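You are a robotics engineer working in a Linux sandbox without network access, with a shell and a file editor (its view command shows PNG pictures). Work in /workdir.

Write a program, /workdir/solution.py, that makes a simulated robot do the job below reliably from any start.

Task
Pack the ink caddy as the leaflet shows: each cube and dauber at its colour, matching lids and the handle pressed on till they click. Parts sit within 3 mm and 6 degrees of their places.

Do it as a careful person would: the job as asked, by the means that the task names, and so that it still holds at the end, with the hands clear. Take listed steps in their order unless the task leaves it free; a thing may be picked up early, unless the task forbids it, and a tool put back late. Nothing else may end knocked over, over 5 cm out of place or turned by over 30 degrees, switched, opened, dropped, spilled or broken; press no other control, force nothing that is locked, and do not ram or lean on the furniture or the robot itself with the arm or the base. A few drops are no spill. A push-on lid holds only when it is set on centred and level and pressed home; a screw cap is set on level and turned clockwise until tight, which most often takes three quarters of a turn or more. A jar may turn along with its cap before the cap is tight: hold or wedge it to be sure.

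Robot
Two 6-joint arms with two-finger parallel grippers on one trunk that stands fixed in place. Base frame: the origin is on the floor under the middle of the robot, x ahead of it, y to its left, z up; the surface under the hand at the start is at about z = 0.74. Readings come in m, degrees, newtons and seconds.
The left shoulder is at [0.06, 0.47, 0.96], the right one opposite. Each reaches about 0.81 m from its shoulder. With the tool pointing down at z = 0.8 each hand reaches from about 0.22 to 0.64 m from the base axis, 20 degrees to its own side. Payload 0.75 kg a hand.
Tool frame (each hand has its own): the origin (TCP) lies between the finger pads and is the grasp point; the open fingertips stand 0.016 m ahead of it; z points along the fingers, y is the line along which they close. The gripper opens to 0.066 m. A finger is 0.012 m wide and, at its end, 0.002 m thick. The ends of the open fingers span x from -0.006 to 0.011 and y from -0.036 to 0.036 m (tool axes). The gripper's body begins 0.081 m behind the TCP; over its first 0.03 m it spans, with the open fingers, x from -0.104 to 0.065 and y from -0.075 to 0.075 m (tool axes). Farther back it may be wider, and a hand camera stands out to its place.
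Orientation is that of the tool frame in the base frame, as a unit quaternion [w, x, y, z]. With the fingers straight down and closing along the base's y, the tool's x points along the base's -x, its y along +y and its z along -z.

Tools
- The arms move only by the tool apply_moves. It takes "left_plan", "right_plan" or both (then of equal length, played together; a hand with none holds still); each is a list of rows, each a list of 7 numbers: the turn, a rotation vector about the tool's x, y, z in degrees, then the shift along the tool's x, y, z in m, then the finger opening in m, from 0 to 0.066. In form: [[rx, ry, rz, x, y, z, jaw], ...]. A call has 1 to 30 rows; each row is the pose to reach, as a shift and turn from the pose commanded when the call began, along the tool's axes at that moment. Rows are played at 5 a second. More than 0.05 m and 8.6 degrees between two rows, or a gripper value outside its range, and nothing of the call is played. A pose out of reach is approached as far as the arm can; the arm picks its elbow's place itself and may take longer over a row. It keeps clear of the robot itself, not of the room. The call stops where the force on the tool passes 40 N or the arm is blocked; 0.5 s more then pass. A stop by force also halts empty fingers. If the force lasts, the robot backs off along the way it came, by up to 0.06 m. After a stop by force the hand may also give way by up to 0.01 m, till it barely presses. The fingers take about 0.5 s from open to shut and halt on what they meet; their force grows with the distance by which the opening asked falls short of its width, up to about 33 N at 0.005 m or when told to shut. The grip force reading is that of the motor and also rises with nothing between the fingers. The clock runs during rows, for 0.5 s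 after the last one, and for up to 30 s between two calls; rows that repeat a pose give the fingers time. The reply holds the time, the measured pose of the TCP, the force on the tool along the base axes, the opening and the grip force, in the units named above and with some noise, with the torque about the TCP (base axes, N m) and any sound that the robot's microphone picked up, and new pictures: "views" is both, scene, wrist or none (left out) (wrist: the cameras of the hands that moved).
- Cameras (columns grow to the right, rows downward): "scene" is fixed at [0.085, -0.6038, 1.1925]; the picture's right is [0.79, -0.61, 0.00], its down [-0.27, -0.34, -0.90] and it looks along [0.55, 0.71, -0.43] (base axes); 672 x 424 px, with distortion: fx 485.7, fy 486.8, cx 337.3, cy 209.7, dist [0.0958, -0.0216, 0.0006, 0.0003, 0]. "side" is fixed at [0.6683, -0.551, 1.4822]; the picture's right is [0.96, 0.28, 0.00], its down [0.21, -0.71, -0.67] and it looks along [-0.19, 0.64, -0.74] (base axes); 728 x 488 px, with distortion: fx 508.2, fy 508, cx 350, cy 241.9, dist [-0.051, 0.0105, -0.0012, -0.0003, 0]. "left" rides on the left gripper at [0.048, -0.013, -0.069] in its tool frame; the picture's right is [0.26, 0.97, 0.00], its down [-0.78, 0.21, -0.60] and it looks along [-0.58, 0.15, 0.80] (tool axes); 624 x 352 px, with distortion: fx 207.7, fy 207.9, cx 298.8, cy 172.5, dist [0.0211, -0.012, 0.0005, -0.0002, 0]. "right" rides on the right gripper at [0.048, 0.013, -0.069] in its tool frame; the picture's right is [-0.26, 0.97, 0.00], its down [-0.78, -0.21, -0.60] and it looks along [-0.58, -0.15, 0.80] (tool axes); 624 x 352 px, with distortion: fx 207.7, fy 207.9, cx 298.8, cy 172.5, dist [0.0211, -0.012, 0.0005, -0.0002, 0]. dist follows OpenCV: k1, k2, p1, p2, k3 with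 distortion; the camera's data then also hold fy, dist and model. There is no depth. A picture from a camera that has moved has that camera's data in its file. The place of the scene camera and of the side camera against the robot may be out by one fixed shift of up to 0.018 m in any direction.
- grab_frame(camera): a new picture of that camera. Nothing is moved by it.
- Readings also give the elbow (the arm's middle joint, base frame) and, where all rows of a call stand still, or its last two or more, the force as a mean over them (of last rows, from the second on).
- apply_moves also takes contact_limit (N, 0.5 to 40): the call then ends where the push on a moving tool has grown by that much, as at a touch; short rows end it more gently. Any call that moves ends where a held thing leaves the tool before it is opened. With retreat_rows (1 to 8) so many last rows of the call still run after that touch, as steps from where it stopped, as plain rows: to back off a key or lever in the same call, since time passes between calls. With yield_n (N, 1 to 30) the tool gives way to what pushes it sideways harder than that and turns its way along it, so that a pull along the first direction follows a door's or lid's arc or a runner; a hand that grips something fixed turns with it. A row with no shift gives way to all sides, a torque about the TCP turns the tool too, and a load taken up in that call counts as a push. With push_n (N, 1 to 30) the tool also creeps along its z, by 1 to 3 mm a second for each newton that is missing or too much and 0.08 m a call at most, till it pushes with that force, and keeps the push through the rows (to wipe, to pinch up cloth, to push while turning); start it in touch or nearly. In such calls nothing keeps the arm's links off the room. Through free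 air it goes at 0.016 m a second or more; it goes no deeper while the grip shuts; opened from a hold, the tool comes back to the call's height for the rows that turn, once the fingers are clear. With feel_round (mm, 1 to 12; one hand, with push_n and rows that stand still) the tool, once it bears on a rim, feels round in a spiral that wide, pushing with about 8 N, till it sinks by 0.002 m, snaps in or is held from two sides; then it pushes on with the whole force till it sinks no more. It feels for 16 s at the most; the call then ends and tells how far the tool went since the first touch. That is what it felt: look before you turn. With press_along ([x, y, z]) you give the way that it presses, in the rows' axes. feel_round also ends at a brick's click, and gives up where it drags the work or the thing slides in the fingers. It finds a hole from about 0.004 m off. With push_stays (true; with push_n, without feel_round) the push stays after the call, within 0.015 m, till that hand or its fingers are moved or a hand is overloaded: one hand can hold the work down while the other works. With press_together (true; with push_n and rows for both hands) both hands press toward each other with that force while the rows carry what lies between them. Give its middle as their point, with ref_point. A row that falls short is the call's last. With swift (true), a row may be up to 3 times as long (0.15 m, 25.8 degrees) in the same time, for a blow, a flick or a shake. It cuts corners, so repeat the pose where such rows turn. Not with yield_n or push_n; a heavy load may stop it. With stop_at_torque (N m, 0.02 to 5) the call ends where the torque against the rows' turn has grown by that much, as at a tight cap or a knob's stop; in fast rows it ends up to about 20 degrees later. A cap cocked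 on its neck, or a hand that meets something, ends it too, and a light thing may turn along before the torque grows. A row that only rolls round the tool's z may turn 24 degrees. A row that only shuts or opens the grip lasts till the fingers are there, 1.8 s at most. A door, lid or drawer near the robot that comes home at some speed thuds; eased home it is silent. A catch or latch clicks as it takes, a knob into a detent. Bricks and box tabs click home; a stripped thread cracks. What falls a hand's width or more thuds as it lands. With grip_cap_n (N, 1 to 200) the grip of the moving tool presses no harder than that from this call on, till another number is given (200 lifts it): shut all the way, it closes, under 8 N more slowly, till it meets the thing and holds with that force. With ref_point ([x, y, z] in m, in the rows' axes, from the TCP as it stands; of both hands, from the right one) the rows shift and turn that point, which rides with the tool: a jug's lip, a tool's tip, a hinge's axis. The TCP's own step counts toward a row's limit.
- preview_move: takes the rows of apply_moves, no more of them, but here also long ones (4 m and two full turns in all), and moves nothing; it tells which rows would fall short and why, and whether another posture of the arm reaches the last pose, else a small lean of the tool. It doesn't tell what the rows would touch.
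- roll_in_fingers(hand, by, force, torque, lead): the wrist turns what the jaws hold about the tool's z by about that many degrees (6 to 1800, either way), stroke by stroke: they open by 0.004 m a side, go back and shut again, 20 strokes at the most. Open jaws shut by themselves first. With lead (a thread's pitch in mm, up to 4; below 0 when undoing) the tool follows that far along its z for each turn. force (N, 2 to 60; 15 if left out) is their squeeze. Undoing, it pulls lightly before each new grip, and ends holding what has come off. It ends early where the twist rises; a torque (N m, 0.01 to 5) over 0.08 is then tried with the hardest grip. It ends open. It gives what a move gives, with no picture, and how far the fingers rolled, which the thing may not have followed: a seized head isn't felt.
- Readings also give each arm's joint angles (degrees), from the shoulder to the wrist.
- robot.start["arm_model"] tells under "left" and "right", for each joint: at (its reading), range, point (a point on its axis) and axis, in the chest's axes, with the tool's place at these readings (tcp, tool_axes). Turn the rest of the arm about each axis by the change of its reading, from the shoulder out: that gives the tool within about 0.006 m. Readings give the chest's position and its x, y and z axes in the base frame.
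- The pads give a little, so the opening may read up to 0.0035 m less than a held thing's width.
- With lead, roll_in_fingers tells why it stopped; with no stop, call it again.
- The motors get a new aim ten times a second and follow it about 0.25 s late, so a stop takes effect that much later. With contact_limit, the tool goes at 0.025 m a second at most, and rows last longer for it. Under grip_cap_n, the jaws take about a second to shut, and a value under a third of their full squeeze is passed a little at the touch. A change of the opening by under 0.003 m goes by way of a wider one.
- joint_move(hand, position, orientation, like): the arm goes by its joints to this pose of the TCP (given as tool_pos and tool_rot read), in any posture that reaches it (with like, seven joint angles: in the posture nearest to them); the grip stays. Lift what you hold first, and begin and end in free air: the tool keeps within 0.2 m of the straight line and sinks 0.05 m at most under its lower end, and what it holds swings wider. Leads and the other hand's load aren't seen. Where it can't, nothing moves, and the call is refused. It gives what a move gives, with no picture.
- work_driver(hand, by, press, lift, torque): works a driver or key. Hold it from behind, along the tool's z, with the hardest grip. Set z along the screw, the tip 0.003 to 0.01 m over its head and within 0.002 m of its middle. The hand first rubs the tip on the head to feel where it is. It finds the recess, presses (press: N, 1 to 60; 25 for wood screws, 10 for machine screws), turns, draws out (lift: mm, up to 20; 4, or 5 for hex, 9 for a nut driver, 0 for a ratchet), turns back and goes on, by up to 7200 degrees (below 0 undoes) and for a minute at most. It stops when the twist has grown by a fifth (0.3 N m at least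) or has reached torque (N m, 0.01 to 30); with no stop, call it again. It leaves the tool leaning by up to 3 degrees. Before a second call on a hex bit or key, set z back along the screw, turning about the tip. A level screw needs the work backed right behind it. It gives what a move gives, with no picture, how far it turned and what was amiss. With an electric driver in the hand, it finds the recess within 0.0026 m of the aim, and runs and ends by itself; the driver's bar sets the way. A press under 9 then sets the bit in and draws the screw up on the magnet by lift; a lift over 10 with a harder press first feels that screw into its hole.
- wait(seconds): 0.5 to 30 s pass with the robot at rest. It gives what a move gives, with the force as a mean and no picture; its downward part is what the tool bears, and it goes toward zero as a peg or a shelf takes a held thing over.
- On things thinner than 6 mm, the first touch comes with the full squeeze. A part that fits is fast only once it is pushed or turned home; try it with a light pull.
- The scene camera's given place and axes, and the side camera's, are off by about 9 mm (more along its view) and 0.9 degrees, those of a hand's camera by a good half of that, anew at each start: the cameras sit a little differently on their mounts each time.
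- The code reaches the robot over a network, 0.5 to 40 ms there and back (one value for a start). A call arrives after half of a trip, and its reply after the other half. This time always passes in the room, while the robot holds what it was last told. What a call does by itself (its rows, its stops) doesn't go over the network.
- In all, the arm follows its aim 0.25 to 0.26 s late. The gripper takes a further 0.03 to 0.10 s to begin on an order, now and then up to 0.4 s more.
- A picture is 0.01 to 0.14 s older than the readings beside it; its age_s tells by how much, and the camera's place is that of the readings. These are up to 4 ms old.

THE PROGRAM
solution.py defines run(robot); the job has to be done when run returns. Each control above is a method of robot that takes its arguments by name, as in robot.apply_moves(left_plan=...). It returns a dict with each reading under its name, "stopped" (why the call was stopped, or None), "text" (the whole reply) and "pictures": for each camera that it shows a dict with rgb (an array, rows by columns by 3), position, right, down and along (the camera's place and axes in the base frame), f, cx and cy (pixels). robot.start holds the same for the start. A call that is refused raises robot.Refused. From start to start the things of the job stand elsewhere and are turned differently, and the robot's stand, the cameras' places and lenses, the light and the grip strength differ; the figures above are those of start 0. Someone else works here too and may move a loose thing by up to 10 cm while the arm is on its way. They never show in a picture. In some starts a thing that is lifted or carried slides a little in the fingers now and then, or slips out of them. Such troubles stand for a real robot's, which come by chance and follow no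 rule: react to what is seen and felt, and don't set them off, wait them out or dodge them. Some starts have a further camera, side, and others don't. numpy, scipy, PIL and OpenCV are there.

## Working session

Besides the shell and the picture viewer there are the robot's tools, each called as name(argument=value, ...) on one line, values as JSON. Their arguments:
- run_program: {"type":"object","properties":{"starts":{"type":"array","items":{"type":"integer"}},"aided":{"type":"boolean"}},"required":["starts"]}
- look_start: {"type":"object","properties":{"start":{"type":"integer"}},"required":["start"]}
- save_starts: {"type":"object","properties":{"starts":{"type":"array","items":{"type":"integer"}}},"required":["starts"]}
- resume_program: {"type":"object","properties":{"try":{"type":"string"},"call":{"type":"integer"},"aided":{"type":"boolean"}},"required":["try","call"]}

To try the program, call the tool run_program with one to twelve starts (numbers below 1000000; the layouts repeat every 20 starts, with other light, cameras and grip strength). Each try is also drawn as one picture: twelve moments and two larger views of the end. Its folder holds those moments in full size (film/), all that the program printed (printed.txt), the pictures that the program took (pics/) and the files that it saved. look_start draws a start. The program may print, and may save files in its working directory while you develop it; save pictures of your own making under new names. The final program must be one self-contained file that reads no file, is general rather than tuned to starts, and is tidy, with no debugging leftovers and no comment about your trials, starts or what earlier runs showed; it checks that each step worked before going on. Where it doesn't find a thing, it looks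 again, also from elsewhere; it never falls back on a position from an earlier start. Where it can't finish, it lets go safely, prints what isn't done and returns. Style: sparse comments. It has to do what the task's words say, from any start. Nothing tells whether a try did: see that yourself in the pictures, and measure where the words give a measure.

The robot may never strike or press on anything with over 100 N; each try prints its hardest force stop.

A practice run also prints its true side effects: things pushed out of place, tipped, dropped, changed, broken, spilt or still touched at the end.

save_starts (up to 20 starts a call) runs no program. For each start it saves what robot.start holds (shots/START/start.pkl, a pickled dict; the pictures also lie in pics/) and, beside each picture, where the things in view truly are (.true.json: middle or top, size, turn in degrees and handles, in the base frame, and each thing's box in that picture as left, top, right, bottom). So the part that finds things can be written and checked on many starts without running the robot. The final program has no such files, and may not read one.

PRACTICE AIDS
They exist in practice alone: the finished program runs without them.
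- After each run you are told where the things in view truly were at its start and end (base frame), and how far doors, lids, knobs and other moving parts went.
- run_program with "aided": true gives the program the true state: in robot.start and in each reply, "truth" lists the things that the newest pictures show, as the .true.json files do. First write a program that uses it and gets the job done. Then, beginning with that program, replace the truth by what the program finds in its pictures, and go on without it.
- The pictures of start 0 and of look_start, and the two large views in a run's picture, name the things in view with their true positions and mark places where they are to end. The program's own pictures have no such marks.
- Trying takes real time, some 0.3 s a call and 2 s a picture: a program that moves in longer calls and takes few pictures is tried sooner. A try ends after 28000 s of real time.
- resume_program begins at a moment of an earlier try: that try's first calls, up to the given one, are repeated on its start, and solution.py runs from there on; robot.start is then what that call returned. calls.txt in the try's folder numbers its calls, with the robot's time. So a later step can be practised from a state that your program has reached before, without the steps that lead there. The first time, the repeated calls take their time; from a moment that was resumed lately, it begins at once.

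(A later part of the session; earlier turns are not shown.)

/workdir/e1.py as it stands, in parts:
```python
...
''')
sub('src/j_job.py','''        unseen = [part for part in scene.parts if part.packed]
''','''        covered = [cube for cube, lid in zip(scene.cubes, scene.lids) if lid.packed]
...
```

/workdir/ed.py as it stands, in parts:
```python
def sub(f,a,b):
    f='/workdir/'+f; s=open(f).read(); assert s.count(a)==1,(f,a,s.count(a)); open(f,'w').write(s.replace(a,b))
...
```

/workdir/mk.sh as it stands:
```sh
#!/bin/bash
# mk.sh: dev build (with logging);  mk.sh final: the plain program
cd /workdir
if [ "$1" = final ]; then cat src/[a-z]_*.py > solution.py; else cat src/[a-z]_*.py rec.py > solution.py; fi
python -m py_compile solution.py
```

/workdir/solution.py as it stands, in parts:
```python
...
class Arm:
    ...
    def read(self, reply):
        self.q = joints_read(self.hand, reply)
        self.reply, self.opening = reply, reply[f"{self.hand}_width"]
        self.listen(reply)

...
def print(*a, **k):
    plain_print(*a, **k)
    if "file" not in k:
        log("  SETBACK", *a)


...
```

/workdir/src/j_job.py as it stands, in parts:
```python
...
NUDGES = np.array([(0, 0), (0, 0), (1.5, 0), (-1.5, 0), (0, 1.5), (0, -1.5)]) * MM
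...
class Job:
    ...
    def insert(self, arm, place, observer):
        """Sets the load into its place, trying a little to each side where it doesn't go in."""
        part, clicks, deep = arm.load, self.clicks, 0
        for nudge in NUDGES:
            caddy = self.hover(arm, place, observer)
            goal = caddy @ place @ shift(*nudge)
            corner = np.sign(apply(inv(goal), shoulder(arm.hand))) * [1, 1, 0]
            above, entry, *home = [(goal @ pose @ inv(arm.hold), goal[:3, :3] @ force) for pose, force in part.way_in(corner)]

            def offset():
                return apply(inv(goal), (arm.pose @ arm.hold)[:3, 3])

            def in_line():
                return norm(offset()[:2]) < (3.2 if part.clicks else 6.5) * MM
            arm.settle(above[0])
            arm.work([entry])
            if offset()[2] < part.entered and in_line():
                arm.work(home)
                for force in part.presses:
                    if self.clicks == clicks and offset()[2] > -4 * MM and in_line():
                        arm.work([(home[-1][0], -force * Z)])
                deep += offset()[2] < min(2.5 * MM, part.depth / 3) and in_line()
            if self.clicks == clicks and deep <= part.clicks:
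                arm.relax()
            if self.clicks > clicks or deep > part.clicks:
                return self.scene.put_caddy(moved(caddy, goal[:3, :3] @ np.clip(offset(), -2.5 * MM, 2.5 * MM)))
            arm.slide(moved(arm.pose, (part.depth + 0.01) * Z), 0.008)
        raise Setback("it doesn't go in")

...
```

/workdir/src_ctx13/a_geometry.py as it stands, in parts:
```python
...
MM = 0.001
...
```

```bash
cd /workdir; grep -n -B75 -A30 "doesn't go in" runs/036_start110/log.txt | cut -c1-170; echo -----; grep -n -B10 -A20 "SETBACK green cube" runs/036_start111/log.txt | cut -c1-250
```

```text
5-  15   33.9     1     fit sight_caddy 0.34 91 [ 5.6 -0.9  6.4][-2.7  1.3  1.1]
6-  15   33.9     2   solve 4 rms [0.1 0.  0.  0.  0.  0.2] max [0.2 0.1 0.  0.1 0.1 0.3]
7-  15   33.9     2   caddy [485.2  -3.6 740. ][  0.    0.  -66.2] {'name': 'weighted ink caddy', 'centre': [0.485, 0.001, 0.756], 'size': [0.2, 0.164, 0.032], 'yaw': 114
8-  40   75.3     4   solve 20 rms [0.4 0.4 0.3 1.2 1.9 0.9] max [0.9 0.9 0.6 2.4 5.  2.2]
9-  58  108.4    17    red cube [441.9 285.9 758.9] 0
10-  58  108.4    17    orange cube [516.  372.2 759.5] 0
11-  58  108.4    17    yellow cube [406.4 197.1 749.4] 0
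12-  58  108.4    17    green cube [520.7 162.6 760.2] 0
13-  58  108.4    17    blue cube [550.8 254.5 760.1] 0
14-  58  108.4    17    purple cube [435.6 414.2 756. ] 27
15-  58  108.4    17    red lid [ 498.6 -466.2  747.4] 0
16-  58  108.4    17    orange lid [ 422.1 -378.4  751.8] 16
17-  58  108.4    17    yellow lid [ 535.8 -203.1  756.1] 0
18-  58  108.4    17    green lid [ 430.1 -210.5  754.6] 0
19-  58  108.4    17    blue lid [ 472.7 -274.3  756.2] 0
20-  58  108.4    17    purple lid [ 535.5 -274.9  756.1] 0
21-  58  108.4    17    red dauber [571.1 394.9 773.1] 0
22-  58  108.4    17    orange dauber [658.  179.7 765.2] 0
23-  58  108.4    17    yellow dauber [604.1 295.3 773.8] 0
24-  58  108.4    17    green dauber [602.9 174.6 773.5] 0
25-  58  108.4    17    blue dauber [659.6 391.6 764.9] 0
26-  58  108.4    17    purple dauber LOST
27-  58  108.4    17    handle [ 598.9 -275.1  794.5] 0
28-  62  116.5    18   found purple dauber [659.2 245.2 746.6] err [ 8.2 -6.8 -1.4] tilt 90/90
29-  62  116.5    18 advance red cube 1 caddy [488.3  -3.9]
30-  69  132.2    18     settled [-0.1  1.5  1.3]
31-  70  134.4    18     work miss [ 0.9 -1.4 -0.6] [4.4, 4.3, 12.0]
32-  72  142.0    18     work miss [ 5.  -9.1 -0.4] [15.6, 6.1, 1.1]
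33-  76  147.8    18     fit sight_caddy 0.95 241 [-0.9 -0.9  0.2][-0.1 -0.3  5.6]
34-  78  151.4    18     fit sight_caddy 0.96 262 [-0.3  0.2  0.4][ 0.  -0.2 -0. ]
35-  81  163.3    18     fit sight_caddy 0.85 240 [-2.3 -0.9 -1.8][-0.4  0.3 -0.2]
36-  83  166.9    18     fit sight_caddy 0.95 247 [ 0.2  0.4 -1.5][ 0.5  0.  -0.1]
37-  83  166.9    19   solve 24 rms [0.4 0.4 0.2 1.2 1.8 1. ] max [0.9 0.9 0.6 2.8 5.  3.1]
38-  83  166.9    19   caddy [329.9  -9.  740. ][  0.    0.  -70.2] {'name': 'weighted ink caddy', 'centre': [0.327, -0.007, 0.756], 'size': [0.2, 0.164, 0.032], 'yaw': 1
39-  83  166.9    19 inspect
40-  83  166.9    19   doubts []
41-  83  166.9    19 advance red cube 2 caddy [329.9  -9. ]
42-  83  166.9    20   move red cube left pitch 22.5 open 46 from [441.9 285.9 758.9] tilt 0 lean 23 to [500.   0. 740.] tilt 0 lean 23
43-  85  173.0    20     update  [ 1.8  0.8 -0. ][ 0.  -0.   0.3] err [ 6.1 -5.1 -0.1] tilt 0/0 []
44-  87  174.6    20     close 0.87 [-1.1 -0.2  1.3][0.  0.1 0.1] err [ 6.2 -4.   1.2] tilt 0/0
45-  89  177.1    20     work miss [-1.2  0.1 -0.6] [-1.1, 0.3, 3.0]
46-  90  178.2    20     gripped 0.0321
47-  93  185.4    20     held 0.69 [-0.2  0.2 -0.8][ 0.3  0.1 -0.7]
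48-  95  188.5    20     work miss [ 1.3 -0.7  2.8] [-5.5, 5.9, 5.1]
49-  98  193.1    20 advance red cube 3 caddy [329.9  -9. ]
50-  98  193.1    20   move red cube right pitch 22.5 open 46 from [500.   0. 750.] tilt 0 lean 23 PACK lean 23
51- 101  205.4    20     update  [ 1.7 -0.7  0.6][-0.   0.  -0.4] err [ 4.9 -2.8  0.6] tilt 0/0 []
52- 103  207.0    21     close 0.80 [-0.8 -0.3  0.5][-0.   0.  -0.2] err [ 4.3 -3.4  1.1] tilt 0/0
53- 105  209.9    21     work miss [-1.  -1.2 -2.6] [0.8, 1.2, 2.5]
54- 106  211.1    21     gripped 0.0321
55- 109  217.9    21     fit follow_caddy 0.87 108 [0.4 3.5 0.1][ 0.3 -0.2 -0.3]
56- 109  217.9    21     held 0.67 [-0.3 -0.  -0.6][0.1 0.7 0.4]
57- 112  221.3    21     settled [ 0.3 -0.3 -0.8]
58- 113  223.0    21     work [2.  0.8 5.4][ 4.9 -5.  -0.2] [-6.5, -8.9, 10.9]
59- 114  226.2    21     work [-0.3 -0.8  2.5][-0.   0.  -0.4] [-5.3, -8.4, 13.4]
60- 118  231.3    21     held 0.75 [0. 0. 0.][-0.1  0.4  0.2]
61- 122  235.6    21     settled [-0.7  0.6 -0.8]
62- 123  237.3    21     work [2.  1.5 6.2][ 4.8 -5.2 -0.1] [-6.2, -10.1, 13.3]
63- 124  240.5    21     work [-1.1 -0.8  2.5][-0.1 -0.1 -0.2] [-5.1, -7.0, 14.1]
64- 128  245.6    22     held 0.73 [-0. -0. -0.][0.2 0.1 0. ]
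65- 132  249.9    22     settled [0.1 0.9 2.2]
66- 133  251.9    22     work [3.1 1.1 6.3][ 4.6 -5.2 -0.1] [-4.6, -6.5, 14.6]
67- 134  255.0    22     work [-1.   0.2  2.1][-0.  -0.1 -0.2] [-7.6, -10.3, 19.8]
68- 138  260.4    22     held 0.72 [-0.2  0.   0.1][ 0.1 -0.4 -0.1]
69- 139  261.9    22     settled [0.3 0.1 0.2]
70- 140  263.6    22     work [ 1.7 -0.2  4.6][ 5.1 -4.9 -0.1] [-1.8, -0.2, 10.0]
71- 141  266.8    22     work [ 0.5 -0.9  2. ][ 0.  -0.1 -0.4] [-5.7, -5.8, 14.6]
72- 145  272.1    22     held 0.75 [-0.1 -0.   0. ][ 0.1 -0.3  0.1]
73- 148  275.5    22     settled [ 0.3  0.4 -0.3]
74- 149  277.2    22     work [-0.  -1.2  4.5][ 4.7 -4.7 -0.2] [-1.5, -2.9, 8.0]
75- 150  280.4    22     work [-0.9 -2.4  2. ][-0.2 -0.1 -0.3] [-6.0, -10.0, 17.1]
76- 154  285.7    22     held 0.73 [-0.1 -0.1  0.2][ 0.1 -0.   0.2]
77- 157  289.1    22     settled [0.4 0.4 0.9]
78- 158  290.8    22     work [0.3 1.  5.4][ 5.  -4.9 -0.2] [0.7, 2.5, 6.4]
79- 159  294.0    23     work [-0.4  0.9  2.2][ 0.1 -0.  -0. ] [-3.0, -4.3, 10.5]
80: 161  296.6    23   SETBACK red cube, it doesn't go in
81- 167  306.7    23     held 0.79 [ 0.2 -0.   0. ][0.  0.2 0. ]
82- 169  309.9    23     work miss [1.6 1.2 2.3] [-5.5, -5.1, 5.6]
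83- 172  313.6    23 advance red cube 4 caddy [333.1  -9. ]
84- 172  313.6    23   move red cube right pitch 22.5 open 46 from [500.   0. 750.] tilt 0 lean 23 PACK lean 23
85- 174  315.4    24     update  [ 2.9 -1.3  0.7][0.  0.  0.8] err [ 4.5 -2.1  0.7] tilt 0/0 []
86- 176  316.9    24     close 0.90 [-0.8  0.3  0.5][0.1 0.1 0.2] err [ 3.9 -2.7  1.2] tilt 0/0
87- 178  319.6    24     work miss [ 0.8 -0.3  0.2] [-5.8, -5.1, 2.2]
88- 179  320.8    24     gripped 0.0323
89- 182  327.6    24     held 0.81 [ 0.2 -0.  -0.2][0.6 1.  0.2]
90- 184  328.7    24     held 0.78 [ 0. -0. -0.][ 0.2 -0.   0.1]
91- 188  333.0    24     settled [0.4 1.8 2.5]
92- 189  334.9    24     work [ 0.3 -0.5  3.5][ 4.8 -4.4 -0.1] [1.0, 3.4, 3.8]
93- 190  338.1    24     work [-0.8 -1.4  0. ][-0.3  0.5 -0. ] [-3.0, -6.0, 13.1]
94- 194  342.0    24     seatfit red cube 0.96 [ 0.4 -0.1  0.6][-0.6 -0.3  0. ]
95- 194  342.0    24     packed red cube err [ 4.8 -0.6  0. ] tilt 0/0
96- 194  342.0    24 advance orange cube 1 caddy [332.1  -9.7]
97- 194  342.0    24   move orange cube left pitch 7.5 open 46 from [516.  372.2 759.5] tilt 0 lean 8 PACK lean 7
98- 197  351.6    25     update  [1.7 0.4 0.7][0.  0.  0.2] err [ 8.2 -2.4  1.3] tilt 0/0 []
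99- 199  353.4    25     close 0.92 [ 0.6  0.  -0.3][ 0.  -0.  -0.2] err [ 8.6 -2.   1. ] tilt 0/0
100- 201  356.0    25     work miss [0.2 0.6 1. ] [1.4, 0.2, 2.3]
101- 202  357.1    25     gripped 0.0323
102- 206  366.7    25     held 0.82 [-0.3  0.1 -0.1][ 0.1 -0.2  0.4]
103- 210  371.0    25     settled [-0.   0.8  2.6]
104- 211  372.9    25     work [2.1 0.2 2.4][-4.6 -5.1  0. ] [-1.0, 1.5, 8.6]
105- 212  376.0    25     work [ 0.3 -0.  -0.1][0.2 0.1 0.2] [-4.9, 9.7, 11.3]
106- 216  380.4    25     seatfit orange cube 0.97 [ 0.4 -0.   0.2][0.3 0.1 0.3]
107- 216  380.4    25     packed orange cube err [3.  0.4 0. ] tilt 0/0
108- 216  380.4    25 advance yellow cube 1 caddy [329.   -9.4]
109- 216  380.4    25   move yellow cube left pitch 7.5 open 46 from [406.4 197.1 749.4] tilt 0 lean 8 PACK lean 7
110- 218  384.4    25     update  [1.1 1.1 0.6][ 0.  -0.   0.8] err [ 6.8 -2.1  0. ] tilt 0/0 []
-----
94- 167  304.3    24     settled [-0.2  0.3 -0.5]
95- 168  306.1    24     work [-0.2 -2.9  6.1][-5.4 -4.5 -0. ] [-1.9, 4.6, 7.9]
96- 169  309.2    24     work [-1.8  1.2  4.1][-0.2  0.2 -0.1] [-1.8, 5.8, 13.1]
97- 173  314.2    24     held 0.61 [-0.1 -0.1 -0.5][0.1 5.1 0.2]
98- 175  315.6    24     held 0.59 [-0.   0.  -0.1][-0.1  0.2 -0.1]
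99- 178  318.9    24     settled [-0.1  0.4 -1. ]
100- 179  320.7    24     work [ 2.  -2.8  6.5][-4.9 -5.2  0. ] [-1.6, 5.1, 8.8]
101- 180  323.8    24     work [ 0.5 -0.2  4.9][-0.3  0.2  0.4] [-1.3, 8.1, 14.9]
102- 184  329.0    24     held 0.66 [-0.1  0.1 -0.1][-0.1  2.7  0.1]
103- 185  330.4    24    TEXT apply_moves 4 1.4 ["left hand out of reach, approached as far as the arm can: row 3 (row 3: the arm can't take that pose from this posture; short by 0.005 m and 2.0 degrees)"]
104: 186  331.2    24   SETBACK green cube, the left arm was stopped: out of reach
105- 193  345.2    25     held 0.69 [ 0.3 -0.  -0.3][-0.3  0.2 -0.1]
106- 195  348.4    25     work miss [1.9 0.  1.5] [-6.1, 0.7, 12.8]
107- 198  352.4    25 advance green cube 2 caddy [328.9   5.1]
108- 198  352.4    25   move green cube left pitch 7.5 open 46 from [340. 300. 750.] tilt 0 lean 7 PACK lean 7
109- 201  360.1    26     update  [2.1 1.  0. ][-0.  -0.1 -0.6] err [ 7. -1.  0.] tilt 0/0 []
110- 203  362.0    26     close 0.69 [ 0.1  0.2 -0.4][ 0.  -0.  -0.4] err [ 7.2 -0.7 -0.4] tilt 0/0
111- 205  364.8    26     work miss [ 0.   1.1 -0.8] [-0.2, -0.7, 2.3]
112- 206  365.9    26     gripped 0.0315
113- 209  373.8    26     held 0.57 [ 0.3  0.2 -0.6][-0.  -0.2 -0.5]
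114- 213  378.1    26     settled [-0.   0.  -0.1]
115- 214  379.8    26     work [ 1.8 -1.8  6.1][-4.6 -4.8 -0.1] [-1.3, 6.0, 8.6]
116- 215  383.0    26     work [-0.   1.   1.2][0.1 0.2 0. ] [-3.8, 10.1, 9.7]
117- 219  387.2    26     seatfit green cube 0.63 [ 0.6 -0.9 -0.2][0.1 0.2 0.1]
118- 219  387.2    26     packed green cube err [ 1.7 -0.8  0. ] tilt 0/0
119- 219  387.2    26 advance blue cube 1 caddy [327.8   3.5]
120- 219  387.2    27   move blue cube left pitch 15.0 open 46 from [560.  308.4 760.3] tilt 0 lean 15 PACK lean 15
121- 221  393.3    27     update  [-0.1  0.8  0.2][ 0.  -0.1 -0. ] err [ 6.7 -3.9  1.4] tilt 0/0 []
122- 223  395.2    27     close 0.86 [-0.1 -0.2  0.3][ 0.  -0.   0.2] err [ 6.6 -4.1  1.7] tilt 0/0
123- 225  398.0    27     work miss [-0.4  1.3 -1.5] [0.2, -0.9, 2.6]
124- 226  399.1    27     gripped 0.0321
```

```bash
cd /workdir; python - <<'E'
from ed import *
sub('src/j_job.py',"        for nudge in NUDGES:\n","        for retries, nudge in enumerate(NUDGES):\n")
sub('src/j_job.py',"deep += offset()[2] < min(2.5 * MM, part.depth / 3) and in_line()","deep += offset()[2] < min(2.5 * MM, part.depth / 3 + 0.3 * MM * retries) and in_line()")
E
cat src/a_geometry.py src/b_vision.py
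```

```text
"""Packs the ink caddy in the leaflet's order: cubes, lids, daubers, handle.

The caddy is drawn into reach of both arms. All poses come from fitting the edges of
simple models to the wrist pictures; the caddy also serves to calibrate the arms.
"""
import itertools
from contextlib import suppress
from copy import copy

import cv2
import numpy as np
from scipy.optimize import least_squares, linear_sum_assignment
from scipy.spatial.transform import Rotation

rad, deg, norm = np.radians, np.degrees, np.linalg.norm
MM = 0.001
X, Y, Z = np.eye(3)
CORNERS = np.array(list(itertools.product((-1, 1), repeat=3)))
TABLE = 0.74


# ---------------------------------------------------------------- geometry

def frame(R=np.eye(3), p=(0, 0, 0)):
    """A pose, or a stack of poses."""
    T = np.zeros((*np.broadcast_shapes(np.shape(R)[:-2], np.shape(p)[:-1]), 4, 4))
    T[..., :3, :3], T[..., :3, 3], T[..., 3, 3] = R, p, 1
    return T


def shift(x=0, y=0, z=0):
    return frame(p=(x, y, z))


def inv(T):
    R = T[..., :3, :3].swapaxes(-1, -2)
    return frame(R, -(R @ T[..., :3, 3:])[..., 0])


def apply(T, points):
    if T.ndim > 2:
        return points @ T[..., :3, :3].swapaxes(-1, -2) + T[..., None, :3, 3]
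    return np.asarray(points) @ T[:3, :3].T + T[:3, 3]


def moved(T, step):
    return frame(T[..., :3, :3], T[..., :3, 3] + step)


def about(axis):
    """The function that gives the rotations about this axis."""
    cross = np.cross(np.eye(3), axis)

    def rotation(angle):
        angle = np.asarray(angle)[..., None, None]
        return np.eye(3) + np.sin(angle) * cross + (1 - np.cos(angle)) * (cross @ cross)
    return rotation


ry, rz = about(Y), about(Z)


def turn(vector):
    return cv2.Rodrigues(np.asarray(vector, float))[0]


def turn_of(R):
    return Rotation.from_matrix(R).as_rotvec()


def twist(x):
    return frame(turn(x[:3]), x[3:6])


def twist_of(T):
    return np.r_[turn_of(T[:3, :3]), T[:3, 3]]


def apart(A, B):
    """The distance between two poses, and the angle in degrees."""
    change = twist_of(inv(A) @ B)
    return norm(change[3:]), deg(norm(change[:3]))


def flat(x, y, yaw=0.0, z=TABLE):
    return frame(rz(yaw), (x, y, z))


def yaw_of(T):
    return np.arctan2(T[1, 0], T[0, 0])


def tilt_of(T):
    return deg(np.arccos(np.clip(T[2, 2], -1, 1)))


def unit(v):
    v = np.asarray(v, float)
    return v / np.sqrt(v * v @ np.ones((v.shape[-1], 1)) + 1e-24)


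def largest(v):
    return np.maximum(np.maximum(v[..., 0], v[..., 1]), v[..., 2])


def wrap(angle, period=2 * np.pi):
    return (angle + period / 2) % period - period / 2


def spread(degrees, millimetres):
    """Standard deviations of a twist."""
    return np.r_[rad(np.broadcast_to(degrees, 3)), MM * np.broadcast_to(millimetres, 3)]


def pointing(position, heading=0.0, lean=0.0):
    """Tool pose with the fingers down, leaning by so many degrees toward the heading."""
    return frame(rz(rad(heading)) @ ry(np.pi - rad(lean)), position)


class Box:
    def __init__(self, pose, half):
        self.pose, self.half = pose, np.asarray(half, float)

    def placed(self, T):
        return Box(T @ self.pose, self.half)

    def distance(self, points):
        beyond = abs((points - self.pose[:3, 3]) @ self.pose[:3, :3]) - self.half
        return np.sqrt(np.maximum(beyond, 0) ** 2 @ np.ones(3)) + np.minimum(largest(beyond), 0)

    def hides(self, points, eye, margin=0.0):
        """Whether the box lies between each point and the eye."""
        start = (points - self.pose[:3, 3]) @ self.pose[:3, :3]
        way = (eye - points) @ self.pose[:3, :3] + 1e-12
        middle, span = -start / way, (self.half + margin) / abs(way)
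        enter, leave = largest(middle - span), -largest(-middle - span)
        return (enter < leave) & (leave > 0) & (enter < 1)

    def crust(self, step):
        """Points on the surface, at most a step apart."""
        grid = np.stack(np.meshgrid(*[np.linspace(-1, 1, int(2 * half / step) + 2) for half in self.half]), -1).reshape(-1, 3)
        return apply(self.pose, grid[abs(grid).max(1) == 1] * self.half)

    @property
    def corners(self):
        return apply(self.pose, CORNERS * self.half)


def block(half_x, half_y, bottom, top, x=0.0, y=0.0):
    """An upright box, given in millimetres."""
    return Box(shift(x * MM, y * MM, (bottom + top) / 2 * MM), np.array([half_x, half_y, (top - bottom) / 2]) * MM)


# ---------------------------------------------------------------- kinematics

SIDE, OTHER = {"left": 1, "right": -1}, {"left": "right", "right": "left"}
UPPER_ARM, BEND, FOREARM, HAND = np.hypot(0.0596, 0.3), np.arctan2(0.0596, 0.3), 0.3, 0.1997
LOWEST, HIGHEST = rad([-170, -60, 26, -120, 9, -168]), rad([170, 67, 150, 120, 120, 168])


def shoulder(hand):
    return np.array([0.06, 0.47 * SIDE[hand], 0.96])


def bearing(hand, spot):
    x, y, _ = spot - shoulder(hand)
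    return deg(np.arctan2(y, x))


def forward(hand, q):
    s = -SIDE[hand]
    waist = rz(s * q[0])
    forearm = waist @ ry(q[1] + q[2])
    R = forearm @ rz(s * q[3]) @ ry(q[4]) @ rz(s * q[5])
    upper = waist @ ry(q[1] + BEND)[:, 2] * UPPER_ARM
    return frame(R, shoulder(hand) + upper + forearm[:, 2] * FOREARM + R[:, 2] * HAND)


def inverse(hand, T):
    """Joint angles for tool poses; beyond reach, those of the nearly stretched arm."""
    s = -SIDE[hand]
    x, y, z = np.moveaxis(T[..., :3, 3] - T[..., :3, 2] * HAND - shoulder(hand), -1, 0)
    c = np.clip((x * x + y * y + z * z - UPPER_ARM ** 2 - FOREARM ** 2) / (2 * UPPER_ARM * FOREARM), -1, 0.985)
    bend, waist = np.arccos(c), np.arctan2(y, x)
    upper = np.arctan2(np.hypot(x, y), z) - np.arctan2(FOREARM * np.sin(bend), UPPER_ARM + FOREARM * c)
    M = (rz(waist) @ ry(upper + bend)).swapaxes(-1, -2) @ T[..., :3, :3]
    return np.stack([s * waist, upper - BEND, bend + BEND, s * np.arctan2(M[..., 1, 2], M[..., 0, 2]),
                     np.arccos(np.clip(M[..., 2, 2], -1, 1)), s * np.arctan2(M[..., 2, 1], -M[..., 2, 0])], -1)


def jacobian(hand, q):
    """Twist of the tool, in its own frame, for each joint."""
    back = inv(forward(hand, q))
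    return np.array([twist_of(back @ forward(hand, q + step)) for step in np.eye(6) * 1e-6]).T / 1e-6


def joints_read(hand, reply):
    """Joint angles from both the joints' and the tool's readings."""
    q = rad(reply[f"{hand}_joint angles"])[[0, 1, 3, 4, 5, 6]]
    w, x, y, z = reply[f"{hand}_tool_rot"]
    read = frame(Rotation.from_quat([x, y, z, w]).as_matrix(), reply[f"{hand}_tool_pos"])
    J = jacobian(hand, q) / spread(0.06, 0.1)[:, None]
    miss = twist_of(inv(forward(hand, q)) @ read) / spread(0.06, 0.1)
    return q + np.linalg.solve(J.T @ J + np.eye(6) / rad(0.045) ** 2, J.T @ miss)


def nominal_mount(hand):
    s = SIDE[hand]
    along = unit([-0.5756, 0.1522 * s, 0.8034])
    right = unit(np.cross(along, Z)) * np.sign(np.cross(along, Z)[1])
    return frame(np.c_[right, np.cross(along, right), along], (0.048, -0.013 * s, -0.069))


# ---------------------------------------------------------------- pictures and edge fitting

DARK = -np.ones(3) / np.sqrt(3)
HUES = {"red": (-5, 12, 0.36), "orange": (22, 6, 0.56), "yellow": (48, 10, 0.45),
        "green": (114, 24, 0.25), "blue": (217, 14, 0.35), "purple": (265, 18, 0.3)}

# ranges of hue, saturation and brightness, relative to the caddy's white
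SHADES = {"walnut": (2, 36, 0.16, 0.8, 0.03, 0.88), "wood": (17, 52, 0.22, 0.63, 0.08, 9), "black": (-360, 360, -1, 2, -1, 0.38),
          "label": (-360, 360, -1, 0.26, 0.3, 9), "paper": (-360, 360, -1, 0.1, 0.5, 9),
          "table": (148, 202, 0.07, 0.3, 0.2, 9), "felt": (205, 260, 0.04, 0.25, 0.2, 0.75)}
SHADES.update({name: (hue - by, hue + by, least, 2, 0.12, 9) for name, (hue, by, least) in HUES.items()})
SHADES.update({"pale " + name: (hue - by, hue + by + 5, 0.4 * least + 0.1, 2, 0.12, 9) for name, (hue, by, least) in HUES.items()})
GLARING = {"pale orange", "pale yellow"}


def sample(image, pixels):
    grid = np.asarray(pixels, np.float32)
    values = cv2.remap(image, grid.reshape(len(grid), -1, 2), None, cv2.INTER_LINEAR)
    return values.reshape(*grid.shape[:-1], *image.shape[2:])


class View:
    """An undistorted wrist picture, with the joint angles and the opening at which it was taken."""

    def __init__(self, picture, hand, q, opening):
        self.hand, self.q, self.opening = hand, q, opening
        self.focal = np.array([picture["f"], picture.get("fy", picture["f"])])
        self.middle = np.array([picture["cx"], picture["cy"]])
        rgb = cv2.GaussianBlur(np.float32(picture["rgb"]), (0, 0), 0.55)
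        lens = np.array([[self.focal[0], 0, self.middle[0]], [0, self.focal[1], self.middle[1]], [0, 0, 1]])
        grid, _ = cv2.initUndistortRectifyMap(lens, np.float64(picture.get("dist", np.zeros(5))), None, lens, rgb.shape[1::-1], cv2.CV_32FC2)
        self.rgb = np.maximum(cv2.remap(rgb, grid, None, cv2.INTER_CUBIC, borderMode=cv2.BORDER_REPLICATE), 0)
        self.free = 255 * np.uint8(((grid > 1) & (grid < np.array(rgb.shape[1::-1]) - 2)).all(2))
        self.pose = self.tool = self.white = None
        self.shades = {}

    def pixels(self, points):
        """Projects points given in the camera's frame."""
        return points[..., :2] / np.maximum(points[..., 2:], MM) * self.focal + self.middle

    def project(self, points):
        return self.pixels((points - self.pose[:3, 3]) @ self.pose[:3, :3])

    def on_plane(self, pixel, heights):
        ray = self.pose[:3, :3] @ np.r_[(pixel - self.middle) / self.focal, 1]
        return self.pose[:3, 3] + np.multiply.outer((heights - self.pose[2, 3]) / min(ray[2], -0.02), ray)

    def usable(self, pixels):
        return sample(self.free, pixels) > 252

    def shows(self, points):
        return self.usable(self.project(np.atleast_2d(points)))

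    def shade(self, name):
        """How well each pixel has this colour, from 0 to 255. An overexposed channel counts as the brightest."""
        if name not in self.shades:
            balanced = self.rgb / np.float32(self.white)
            balanced = np.where(self.rgb > 251, largest(balanced)[..., None], balanced)
            hue, saturation, value = cv2.split(cv2.cvtColor(balanced, cv2.COLOR_RGB2HSV))
            hue[hue > 310] -= 360
            limits, degree = list(SHADES[name]), 255.0
            if name in GLARING:
                glare = self.rgb[..., 0] > 249
                limits[:3] = limits[0] + 5 * glare, limits[1] + 15 * glare, limits[2] - 0.1 * glare
            for level, low, high, soft in zip((hue, saturation, value), limits[::2], limits[1::2], (4, 0.08, 0.1)):
                degree = degree * np.clip(0.5 + np.minimum(level - low, high - level) / soft, 0, 1)
            self.shades[name] = np.uint8(degree)
        return self.shades[name]

    def has(self, name, pixels):
        return sample(self.shade(name), pixels) / 255

    def patches(self, name, tile):
        """Middle and area of each patch of this colour, cut into tiles of so many pixels."""
        mask = np.uint8(self.shade(name) & self.free > 127)
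        mask = cv2.morphologyEx(cv2.morphologyEx(mask, cv2.MORPH_CLOSE, np.ones((5, 5))), cv2.MORPH_OPEN, np.ones((3, 3)))
        mask[::tile] = mask[:, ::tile] = 0
        _, _, stats, middles = cv2.connectedComponentsWithStats(mask)
        return list(zip(middles[1:], stats[1:, cv2.CC_STAT_AREA]))


def table_grid(cell):
    return np.meshgrid(np.arange(0.12, 0.9, cell), np.arange(-0.6, 0.7, cell))


def match_pattern(image, cell, pattern, size, yaws):
    """The best place of a pattern in a picture of the table from above, for each yaw; the best of these first."""
    x, y = table_grid(cell)
    a, b = np.meshgrid(*[np.arange(-size, size + 1) * cell] * 2)
    matches = []
    for yaw in rad(yaws):
        kernel = pattern(a * np.cos(yaw) + b * np.sin(yaw), b * np.cos(yaw) - a * np.sin(yaw))
        score = cv2.filter2D(np.float32(image), -1, np.float32(kernel), borderType=cv2.BORDER_CONSTANT)
        best = np.unravel_index(score.argmax(), score.shape)
        matches.append((score[best], flat(x[best], y[best], yaw)))
    return [pose for _, pose in sorted(matches, key=lambda match: -match[0])]


def edge_rows(points, along, inward, contrast):
    """Edge samples: place, direction, the way to the inner side, and the colour step going in."""
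    return np.concatenate(np.broadcast_arrays(*map(np.atleast_2d, (points, along, inward, contrast))), 1).astype(float)


def edges_at(T, edges):
    return edge_rows(apply(T, edges[:, :3]), edges[:, 3:6] @ T[:3, :3].T, edges[:, 6:9] @ T[:3, :3].T, edges[:, 9:])


def line_edge(a, b, inward, contrast, count):
    a, b = np.asarray(a, float), np.asarray(b, float)
    return edge_rows(a + (b - a) * ((np.arange(count) + 0.8) / (count + 0.6))[:, None], unit(b - a), inward, contrast)


def circle_edge(centre, radius, contrast, count=16):
    a = np.arange(count) * 2 * np.pi / count
    out = np.c_[np.cos(a), np.sin(a), 0 * a]
    return edge_rows(centre + radius * out, np.cross(Z, out), -out, contrast)


def square_edges(centre, half_x, half_y, contrast, count):
    corners = centre + np.array([[1, 1, 0], [-1, 1, 0], [-1, -1, 0], [1, -1, 0]]) * [half_x, half_y, 0]
    return np.vstack([line_edge(a, b, unit(centre - (a + b) / 2), contrast, count)
                      for a, b in zip(corners, np.roll(corners, -1, 0))])


def match_edges(view, T, edges, reach):
    """Seeks each edge across its line. Gives which are in view, their normals, the place found and its strength."""
    points = apply(T, edges[:, :3])
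    at = view.pixels(points)
    along = view.pixels(points + 1e-4 * edges[:, 3:6] @ T[:3, :3].T) - at
    inward = view.pixels(points + 1e-4 * edges[:, 6:9] @ T[:3, :3].T) - at
    normal = unit(along[:, ::-1] * [-1, 1])
    normal *= np.where((normal * inward).sum(1) < 0, -1, 1)[:, None]
    steps = np.arange(-reach - 1, reach + 1.1, 0.5)
    track = at[:, None] + normal[:, None] * steps[:, None]
    colours = sample(view.rgb, track)
    outer, inner = colours[:, :3].mean(1) + 20, colours[:, -3:].mean((1, 2))
    gain = np.clip(110 / (inner + 10), 1, 3)[:, None] * outer.mean(1, keepdims=True) / outer
    level = (colours * (gain * edges[:, 9:])[:, None]).sum(2)
    free = view.usable(track)
    slope = level[:, 2:] - level[:, :-2]
    before, here, after = slope[:, :-2], slope[:, 1:-1], slope[:, 2:]
    peaks = (here >= before) & (here >= after) & (here > 2.5) & free[:, :-4] & free[:, 4:]
    merit = peaks * np.sqrt(np.maximum(here, 0)) * np.exp(-0.5 * (steps[2:-2] / (0.7 * reach)) ** 2)
    pick = np.arange(len(edges)), merit.argmax(1)
    a, b, c = before[pick], here[pick], after[pick]
    offset = steps[2:-2][pick[1]] + 0.25 * (a - c) / np.minimum(a - 2 * b + c, -1e-6)
    seen = free[:, len(steps) // 2] & (points[:, 2] > 0.015)
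    return seen, normal, at + normal * offset[:, None], np.where(peaks[pick] & seen, b, 0)


class Fit:
    """A fitted pose, with the share and number of the model's visible edge samples that lie on real edges."""

    def __init__(self, pose, share=0.0, count=0.0, information=None, hidden=0.0):
        self.pose, self.share, self.count, self.information, self.hidden = pose, share, count, information, hidden


def fit_pose(views, model, pose, sigma, reaches=(6, 4, 3, 2, 2), others=(), prior=None):
    """Refines a pose on the views. The model gives its edge samples for an eye in its own frame."""
    prior = inv(pose if prior is None else prior)
    fit = Fit(pose)
    for reach in reaches:
        rows, misses, strengths, visible, hidden = [], [], [], 0, 0
        for view in views:
            eye = view.pose[:3, 3]
            edges = model(apply(inv(pose), eye))
            for box in others:
                behind = box.hides(apply(pose, edges[:, :3]), eye, MM)
                edges, hidden = edges[~behind], hidden + behind.sum()
            if not len(edges):
                continue
            T = inv(view.pose) @ pose
            seen, normal, found, strength = match_edges(view, T, edges, reach)
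            visible += seen.sum()
            use = strength > 0
            points, normal = edges[use, :3], normal[use]
            local = apply(T, points)
            at = view.pixels(local)
            by_shift = np.stack([((view.pixels(local + 1e-5 * T[:3, k]) - at) * normal).sum(1) for k in range(3)], 1) / 1e-5
            rows.append(np.c_[np.cross(points, by_shift), by_shift])
            misses.append(((found[use] - at) * normal).sum(1))
            strengths.append(np.minimum(strength[use] / 10, 1))
        if sum(map(len, misses)) < 8:
            return Fit(pose)
        J, miss, strength = np.vstack(rows), np.concatenate(misses), np.concatenate(strengths)
        off, step = twist_of(prior @ pose), np.zeros(6)
        for scale in np.array([0.5, 0.3, 0.2, 0.2]) * reach:
            weight = strength / (1 + ((miss - J @ step) / scale) ** 2) ** 2 / (0.4 * reach) ** 2
            information = J.T @ (J * weight[:, None])
            step = np.linalg.solve(information + np.diag(sigma ** -2.0), J.T @ (weight * miss) - off / sigma ** 2)
        pose = pose @ twist(step)
        count = (strength * np.exp(-0.5 * ((miss - J @ step) / 0.7) ** 2)).sum()
        fit = Fit(pose, count / visible, count, information, hidden / (hidden + visible))
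    return fit
```

```bash
cd /workdir; cat src/c_caddy.py src/d_hand.py src/e_calibration.py
```

```text
# ---------------------------------------------------------------- the caddy

PITCH, DECK, SPINE, POCKET_FLOOR = 56 * MM, 20 * MM, 32 * MM, 14 * MM
SLOTS = [(column, row) for row in (1, -1) for column in (-1, 0, 1)]
CADDY_BOXES = [block(100, 82, 0, 20), block(98, 29, 20, 32)]


def pocket(slot, height=POCKET_FLOOR):
    return np.array([slot[0] * PITCH, slot[1] * 51 * MM, height])


def colour_bar(slot):
    return np.array([slot[0] * PITCH, slot[1] * 74.5 * MM, DECK])


def hole(slot, height=SPINE):
    return np.array([slot[0] * PITCH, slot[1] * 15 * MM, height])


def caddy_marks():
    rows = []
    for slot in SLOTS:
        rows += [square_edges(pocket(slot, DECK), 17.1 * MM, 17.1 * MM, DARK, 5), circle_edge(hole(slot), 11.3 * MM, DARK)]
        for s in (-1, 1):
            middle = colour_bar(slot) + s * 3.5 * MM * Y
            rows += [line_edge(middle - 13 * MM * X, middle + 13 * MM * X, -s * Y, DARK, 4),
                     edge_rows(colour_bar(slot) + s * 14.9 * MM * X, Y, -s * X, DARK)]
    for s in (-1, 1):
        rows += [square_edges(np.array([s * 87 * MM, 0, SPINE]), 5.25 * MM, 7.25 * MM, DARK, 2),
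                 line_edge((-0.09, s * 0.08, DECK), (0.09, s * 0.08, DECK), s * Y, DARK, 14)]
        rows += [line_edge((s * 0.098, t * 0.035, DECK), (s * 0.098, t * 0.075, DECK), s * X, DARK, 4) for t in (-1, 1)]
    return np.vstack(rows)


CADDY_MARKS = caddy_marks()


def caddy_edges(eye):
    behind = CADDY_BOXES[1].hides(CADDY_MARKS[:, :3], eye, 1.5 * MM)
    return CADDY_MARKS[~behind | (CADDY_MARKS[:, 2] > DECK + MM)]


def band_pass(image, valid):
    def blur(sigma):
        return cv2.GaussianBlur(image * valid, (0, 0), sigma) / (cv2.GaussianBlur(valid, (0, 0), sigma) + 1e-3)
    return np.tanh(3 * (blur(0.8) - blur(5))) * valid


def caddy_pattern(u, v):
    u, v = abs(u), abs(v)
    across = np.minimum(u, abs(u - PITCH))
    dark = (across < 0.017) & (abs(v - 0.051) < 0.017) | (np.hypot(across, v - 0.015) < 0.011)
    dark |= (across < 0.015) & (abs(v - 0.0745) < 0.0035)
    pattern = np.float32(np.where((u > 0.098) | (v > 0.08), -0.6, -1.0 * dark))
    return band_pass(pattern, np.ones_like(pattern))


def seek_caddy(view, last, cargo):
    """Finds the caddy, with these boxes on it, anywhere in a view; it is turned by no more than a right angle from its last pose."""
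    x, y = table_grid(3 * MM)
    pixels = view.project(np.stack([x, y, 0 * x + TABLE + 0.024], -1))
    image = band_pass(np.log(sample(view.rgb.min(2), pixels) + 12), np.float32(view.usable(pixels)))
    guesses = match_pattern(image, 3 * MM, caddy_pattern, 46, deg(yaw_of(last)) + np.arange(-90, 90, 5))

    def best_fit(poses):
        fits = [fit_pose([view], caddy_edges, pose, spread(4, 15), (8, 6, 5, 4, 3, 2, 2), [box.placed(pose) for box in cargo])
                for pose in poses]
        return max(fits, key=lambda fit: fit.count)
    # most of the pattern also fits one pocket further along
    pose = best_fit(guesses[:6]).pose
    return best_fit([pose @ shift(column * PITCH) for column in (0, -1, 1)])


def caddy_white(views, poses):
    """The caddy's white, from the spots that are not overexposed. The spine's side lies in a warm shade."""
    deck = [(u, v, 20) for u in (-88, -28, 28, 88) for v in (-72, -60, -45, 45, 60, 72)] + [(u, 0, 32) for u in (-72, -28, 28, 72)]
    lit, shaded = [], []
    for view, pose in zip(views, poses):
        side = [(u, 29 * np.sign(apply(inv(pose), view.pose[:3, 3])[1]), 26) for u in range(-75, 76, 30)]
        for colours, spots in ((lit, deck), (shaded, side)):
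            spots = apply(pose, np.array(spots) * MM)
            colours += list(sample(view.rgb, view.project(spots))[view.shows(spots)])
    colours = np.array(lit + [colour / (1.04, 1, 0.95) for colour in shaded])
    usable = colours[np.argsort(colours.max(1))[:max(6, (colours.max(1) < 245).sum())]]
    return np.median(usable / usable.mean(1, keepdims=True), 0) * np.median(np.mean(lit, 1))


def read_slots(views, caddy):
    """Which slot has which colour, from the bars and rings printed on the caddy."""
    ring = circle_edge(np.zeros(3), 10 * MM, DARK, 8)[:, :3]
    votes = np.zeros((6, 6))
    for view, (i, colour), (j, slot) in itertools.product(views, enumerate(HUES), enumerate(SLOTS)):
        marks = apply(caddy, np.r_[colour_bar(slot) + np.outer(np.linspace(-10, 10, 8) * MM, X), hole(slot) + ring])
        votes[i, j] += view.has("pale " + colour, view.project(marks)) @ view.shows(marks)
    return {colour: SLOTS[j] for colour, j in zip(HUES, linear_sum_assignment(-votes)[1])}


# ---------------------------------------------------------------- the mats and the leaflet

MAT = 9 * MM
LIGHT = unit([1, 0.5, 0])
RACK, SOCKETS = block(14, 116, 9, 21.3, 70), [block(13.8, 12.1, 9, 24.5, 67.8, y) for y in (-87, 87)]
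RACK_HOLES = np.array([(70, y, 21.3) for y in range(-100, 101, 40)]) * MM
LEAFLET = Box(frame(ry(rad(28))) @ shift(0.01, 0, 0.149), (0.014, 0.215, 0.155))


def top_edges(box, contrast, count):
    return square_edges(box.pose[:3, 3] + box.half * Z, *box.half[:2], contrast, count)


class Mat:
    """A felt mat with the wooden holders that are fixed on it."""

    def __init__(self, felt, holders, marks):
        self.felt, self.holders, self.pose = felt, holders, None
        self.marks = np.vstack([top_edges(felt, DARK, 25), *marks])

    def edges(self, eye):
        return self.marks


def both_mats():
    holes = [circle_edge(spot, 8.5 * MM, DARK, 10) for spot in RACK_HOLES]
    return {"left": Mat(block(91.3, 129.5, -20, 9), [RACK], [top_edges(RACK, LIGHT, 14), *holes]),
            "right": Mat(block(96.5, 130, -20, 9), SOCKETS, [top_edges(box, LIGHT, 5) for box in SOCKETS])}


def against_table(views, name, height):
    """A picture from above that is 1 where the views show this colour and -1 where they show the table."""
    x, y = table_grid(4 * MM)
    total, count = 0, 0.5
    for view in views:
        pixels = view.project(np.stack([x, y, 0 * x + TABLE + height], -1))
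        table, free = view.has("table", pixels), view.usable(pixels)
        total, count = total + free * (view.has(name, pixels) * (1 - table) - table), count + free
    return total / count


def seek_mat(views, hand):
    def pattern(u, v):
        outside = np.maximum(abs(u) - 0.094, abs(v) - 0.13)
        return -np.sign(outside) * (abs(outside) < 0.02)
    image = against_table(views, "felt", MAT) * (SIDE[hand] * table_grid(4 * MM)[1] > 0)
    return match_pattern(image, 4 * MM, pattern, 45, np.arange(-44, 45, 2))[0]


def seek_leaflet(views):
    def pattern(u, v):
        return np.where((u > 0) & (abs(v) < 0.21), 1, -1) * (abs(u) < 0.016) * (abs(v) < 0.226)
    return match_pattern(against_table(views, "paper", 0), 4 * MM, pattern, 60, np.arange(-30, 31, 1.5))[0]


# ---------------------------------------------------------------- the gripper

OPEN = 0.066
TIP = np.array([3.5, 0, 16]) * MM
WEDGE = np.array([[-1.5, 0, 16], [8.5, 0, 16], [8.5, 1.8, 16], [-1.5, 1.8, 16], [-27, 7.2, -55], [19, 7, -50],
                  [19.5, 26.5, -39], [-27, 25, -55]]) * MM
KNUCKLE = np.array([[22.5 + 7.6 * np.cos(a), y, -52.3 + 7.6 * np.sin(a)]
                    for a in rad(range(0, 360, 20)) for y in (6.8, 24.5)]) * MM
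ROOT = np.array([[x, y, z] for x, z in ((23, -50), (23, -76), (-25, -58), (-10, -76)) for y in (6.8, 24.5)]) * MM


def on_finger(points, side, opening):
    return (np.asarray(points) + Y * opening / 2) * [1, side, 1]


def shell(low, high, step):
    """Points on the sides and the front of a box, given in millimetres."""
    ticks = [np.linspace(a, b, int((b - a) / by) + 2) for a, b, by in zip(low, high, (step, step, 40))]
    points = np.stack(np.meshgrid(*ticks), -1).reshape(-1, 3)
    return points[((points == low) | (points == high))[:, :2].any(1) | (points[:, 2] == high[2])] * MM


RIBS = np.r_[WEDGE[:4], [WEDGE[2:4].mean(0)]], np.r_[WEDGE[4:], [WEDGE[6:].mean(0)]]
FINGER = np.vstack([*(RIBS[0] + share * (RIBS[1] - RIBS[0]) for share in np.linspace(0, 1, 9) ** 1.4), KNUCKLE[::5], ROOT])
# the finger rail, the bracket, the camera and the wrist, each with a margin
BODY = np.vstack([shell((-30, -79, -105), (30, 79, -72), 16), shell((-108, -31, -115), (-40, 31, -77), 16),
                  shell((38, -30, -90), (70, 30, -56), 16), shell((-36, -36, -235), (36, 36, -125), 40)])


def gripper(opening):
    return np.vstack([on_finger(FINGER, 1, opening), on_finger(FINGER, -1, opening), BODY])


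def upward(tool):
    """The steepest way out between the fingers."""
    return unit(Z - tool[..., 2:3, 1] * tool[..., :3, 1])


def finger_edges(opening):
    rows = []
    for side in (1, -1):
        far, near, outer, far_root, near_root = on_finger(np.r_[WEDGE[:3], [[-0.0234, 0.00615, -0.045],
                                                                           [0.01664, 0.0203, -0.025]]], side, opening)
        rows += [line_edge(far, far_root, [1, side, 0], DARK, 24), line_edge(outer, near_root, [-1, -side, 0], DARK, 14),
                 line_edge(far + MM * X, near - MM * X, -Z, DARK, 3)]
    return np.vstack(rows)


def paint(view, points, margin):
    """Takes the outline of points, given in the camera's frame, out of the usable picture."""
    corners = np.clip(view.pixels(points), -5000, 5000)
    hull = cv2.convexHull(corners.round().astype(np.int32))
    cv2.fillConvexPoly(view.free, hull, 0)
    cv2.polylines(view.free, [hull], True, 0, 2 * margin + 1)


def hide_fingers(view, mount):
    for side in (1, -1):
        for piece, margin in ((WEDGE, 2), (KNUCKLE, 4), (ROOT, 6)):
            paint(view, apply(inv(mount), on_finger(piece, side, view.opening)), margin)


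def fit_fingers(view, hand):
    """The tool's pose in the camera's frame, from the outline of the empty fingers. It is sought with their inner edges levelled out."""
    edges, nominal = finger_edges(view.opening), inv(nominal_mount(hand))
    view.pose, grey = np.eye(4), np.uint8(view.rgb.mean(2).clip(0, 255))
    levelled, best = copy(view), Fit(nominal)
    levelled.rgb = np.maximum(view.rgb, np.float32(1.6 * np.median(grey[grey <= cv2.threshold(grey, 0, 255, cv2.THRESH_OTSU)[0]])))
    for step in sorted(itertools.product(np.arange(-12, 13, 6) * MM, repeat=3), key=norm):
        fit = fit_pose([levelled], lambda eye: edges, nominal @ shift(*step), spread(0.6, 5), (16, 12, 8, 5, 3, 2, 2), prior=nominal)
        best = max(best, fit, key=lambda f: f.share)
        if best.share > 0.88:
            break
    return fit_pose([view], lambda eye: edges, best.pose, spread(0.6, 5), (2, 2, 2), prior=nominal)


# ---------------------------------------------------------------- calibration

def whitening(fit, floor):
    covariance = np.linalg.inv(fit.information + np.diag(spread(10, 50) ** -2.0)) + np.diag(floor ** 2)
    return np.linalg.cholesky(np.linalg.inv(covariance)).T


class Calibration:
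    """Joint offsets, hand shifts and camera mounts of both arms, from sightings of the fingers, the caddy and the mats."""

    def __init__(self):
        self.errors = {hand: np.zeros(15) for hand in SIDE}
        self.mounts = {hand: nominal_mount(hand) for hand in SIDE}
        self.fingers, self.whites, self.sightings, self.places = {}, {}, [], {}
        self.dead_ends = {hand: [] for hand in SIDE}

    def tool(self, hand, q):
        return forward(hand, q + self.errors[hand][:6]) @ shift(*self.errors[hand][6:9])

    def joints(self, hand, T):
        return wrap(inverse(hand, T @ shift(*-self.errors[hand][6:9])) - self.errors[hand][:6])

    def place(self, view):
        view.tool = self.tool(view.hand, view.q)
        view.pose, view.white = view.tool @ self.mounts[view.hand], self.whites.get(view.hand)

    def add_fingers(self, hand, fit):
        self.fingers[hand] = fit.pose, whitening(fit, spread(0.15, 0.2))
        self.mounts[hand] = inv(fit.pose)

    def add_sighting(self, mark, view, fit):
        """Notes the sight of a thing that lies flat on the table, and has not moved since it was seen under this mark."""
        self.places.setdefault(mark, np.r_[fit.pose[:2, 3], yaw_of(fit.pose)])
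        self.sightings.append((whitening(fit, spread(0.15, 0.5)), view.hand, view.q, inv(view.pose) @ fit.pose, mark))

    def pose_of(self, mark):
        return flat(*self.places[mark])

    def miss(self, hand, q, seen, mark):
        return twist_of(inv(self.tool(hand, q) @ self.mounts[hand] @ seen) @ self.pose_of(mark))

    def agrees(self, mark):
        """Whether the sightings under a mark fit together, without a far shift of a hand."""
        misses = [self.miss(*sighting)[3:] for _, *sighting in self.sightings if sighting[-1] == mark]
        return norm([*misses, *(error[6:9] for error in self.errors.values())], axis=1).max() < 0.012

    def forget(self, mark):
        self.sightings = [sighting for sighting in self.sightings if sighting[-1] != mark]
        self.solve()

    def solve(self):
        def take(x):
            self.errors, self.places = dict(zip(SIDE, x[:30].reshape(2, 15))), dict(zip(self.places, x[30:].reshape(-1, 3)))
            self.mounts = {hand: twist(self.errors[hand][9:]) @ inv(self.fingers[hand][0]) for hand in SIDE}

        def misses(x):
            take(x)
            rows = [weight @ self.miss(*sighting) for weight, *sighting in self.sightings]
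            for hand, error in self.errors.items():
                rows += [error[:6] / rad([1.5, 0.8, 0.8, 3, 2, 3]), error[6:9] / (3 * MM), self.fingers[hand][1] @ error[9:]]
            return np.concatenate(rows)

        start = np.concatenate([*self.errors.values(), *self.places.values()])
        take(least_squares(misses, start, loss="soft_l1", f_scale=2, x_scale=0.01, ftol=1e-3).x)
```

```bash
cd /workdir; ./mk.sh final; wc solution.py; awk '{ if (length($0)>140) print FILENAME": "FNR": "length($0) }' solution.py; python -m pyflakes solution.py 2>&1 | head; python -m pycodestyle --max-line-length=150 solution.py 2>&1 | head -20; python - <<'E'
import ast,re,collections
src=open('/workdir/solution.py').read()
t=ast.parse(src)
names=collections.Counter(re.findall(r'[A-Za-z_]\w*',src))
defs=set()
for n in ast.walk(t):
    if isinstance(n,(ast.FunctionDef,ast.ClassDef)): defs.add(n.name)
    if isinstance(n,ast.Name) and isinstance(n.ctx,ast.Store): defs.add(n.id)
    if isinstance(n,ast.Attribute) and isinstance(n.ctx,ast.Store): defs.add(n.attr)
print([d for d in defs if names[d]<2])
# attributes stored but never loaded
st=set(n.attr for n in ast.walk(t) if isinstance(n,ast.Attribute) and isinstance(n.ctx,ast.Store)); ld=set(n.attr for n in ast.walk(t) if isinstance(n,ast.Attribute) and isinstance(n.ctx,ast.Load))
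print('never loaded',st-ld)
for f in ast.walk(t):
    if isinstance(f,ast.FunctionDef):
        s=set(n.id for n in ast.walk(f) if isinstance(n,ast.Name) and isinstance(n.ctx,ast.Store))|set(a.arg for a in f.args.args); l=set(n.id for n in ast.walk(f) if isinstance(n,ast.Name) and isinstance(n.ctx,ast.Load))
        u=s-l-{'self','_'}
        if u: print(f.name,u)
print(re.findall(r'\n\n\n\n+|[^\n]\n# ---|[^\n]\n\n# ---',src))
E
grep -n "open(\|pickle\|import " solution.py
```

```text
  2104  13029 103980 solution.py
solution.py: 244: 141
solution.py: 1002: 144
solution.py: 1013: 146
solution.py: 1390: 149
python3.13: No module named pyflakes
python3.13: No module named pycodestyle
['run', '__str__']
never loaded set()
edges {'eye'}
aside {'caddy'}
way_in {'corner'}
aside {'tool'}
way_in {'corner'}
aside {'tool', 'caddy'}
way_in {'corner'}
[')\n\n# ---']
6:import itertools
7:from contextlib import suppress
8:from copy import copy
10:import cv2
11:import numpy as np
12:from scipy.optimize import least_squares, linear_sum_assignment
13:from scipy.spatial.transform import Rotation
```

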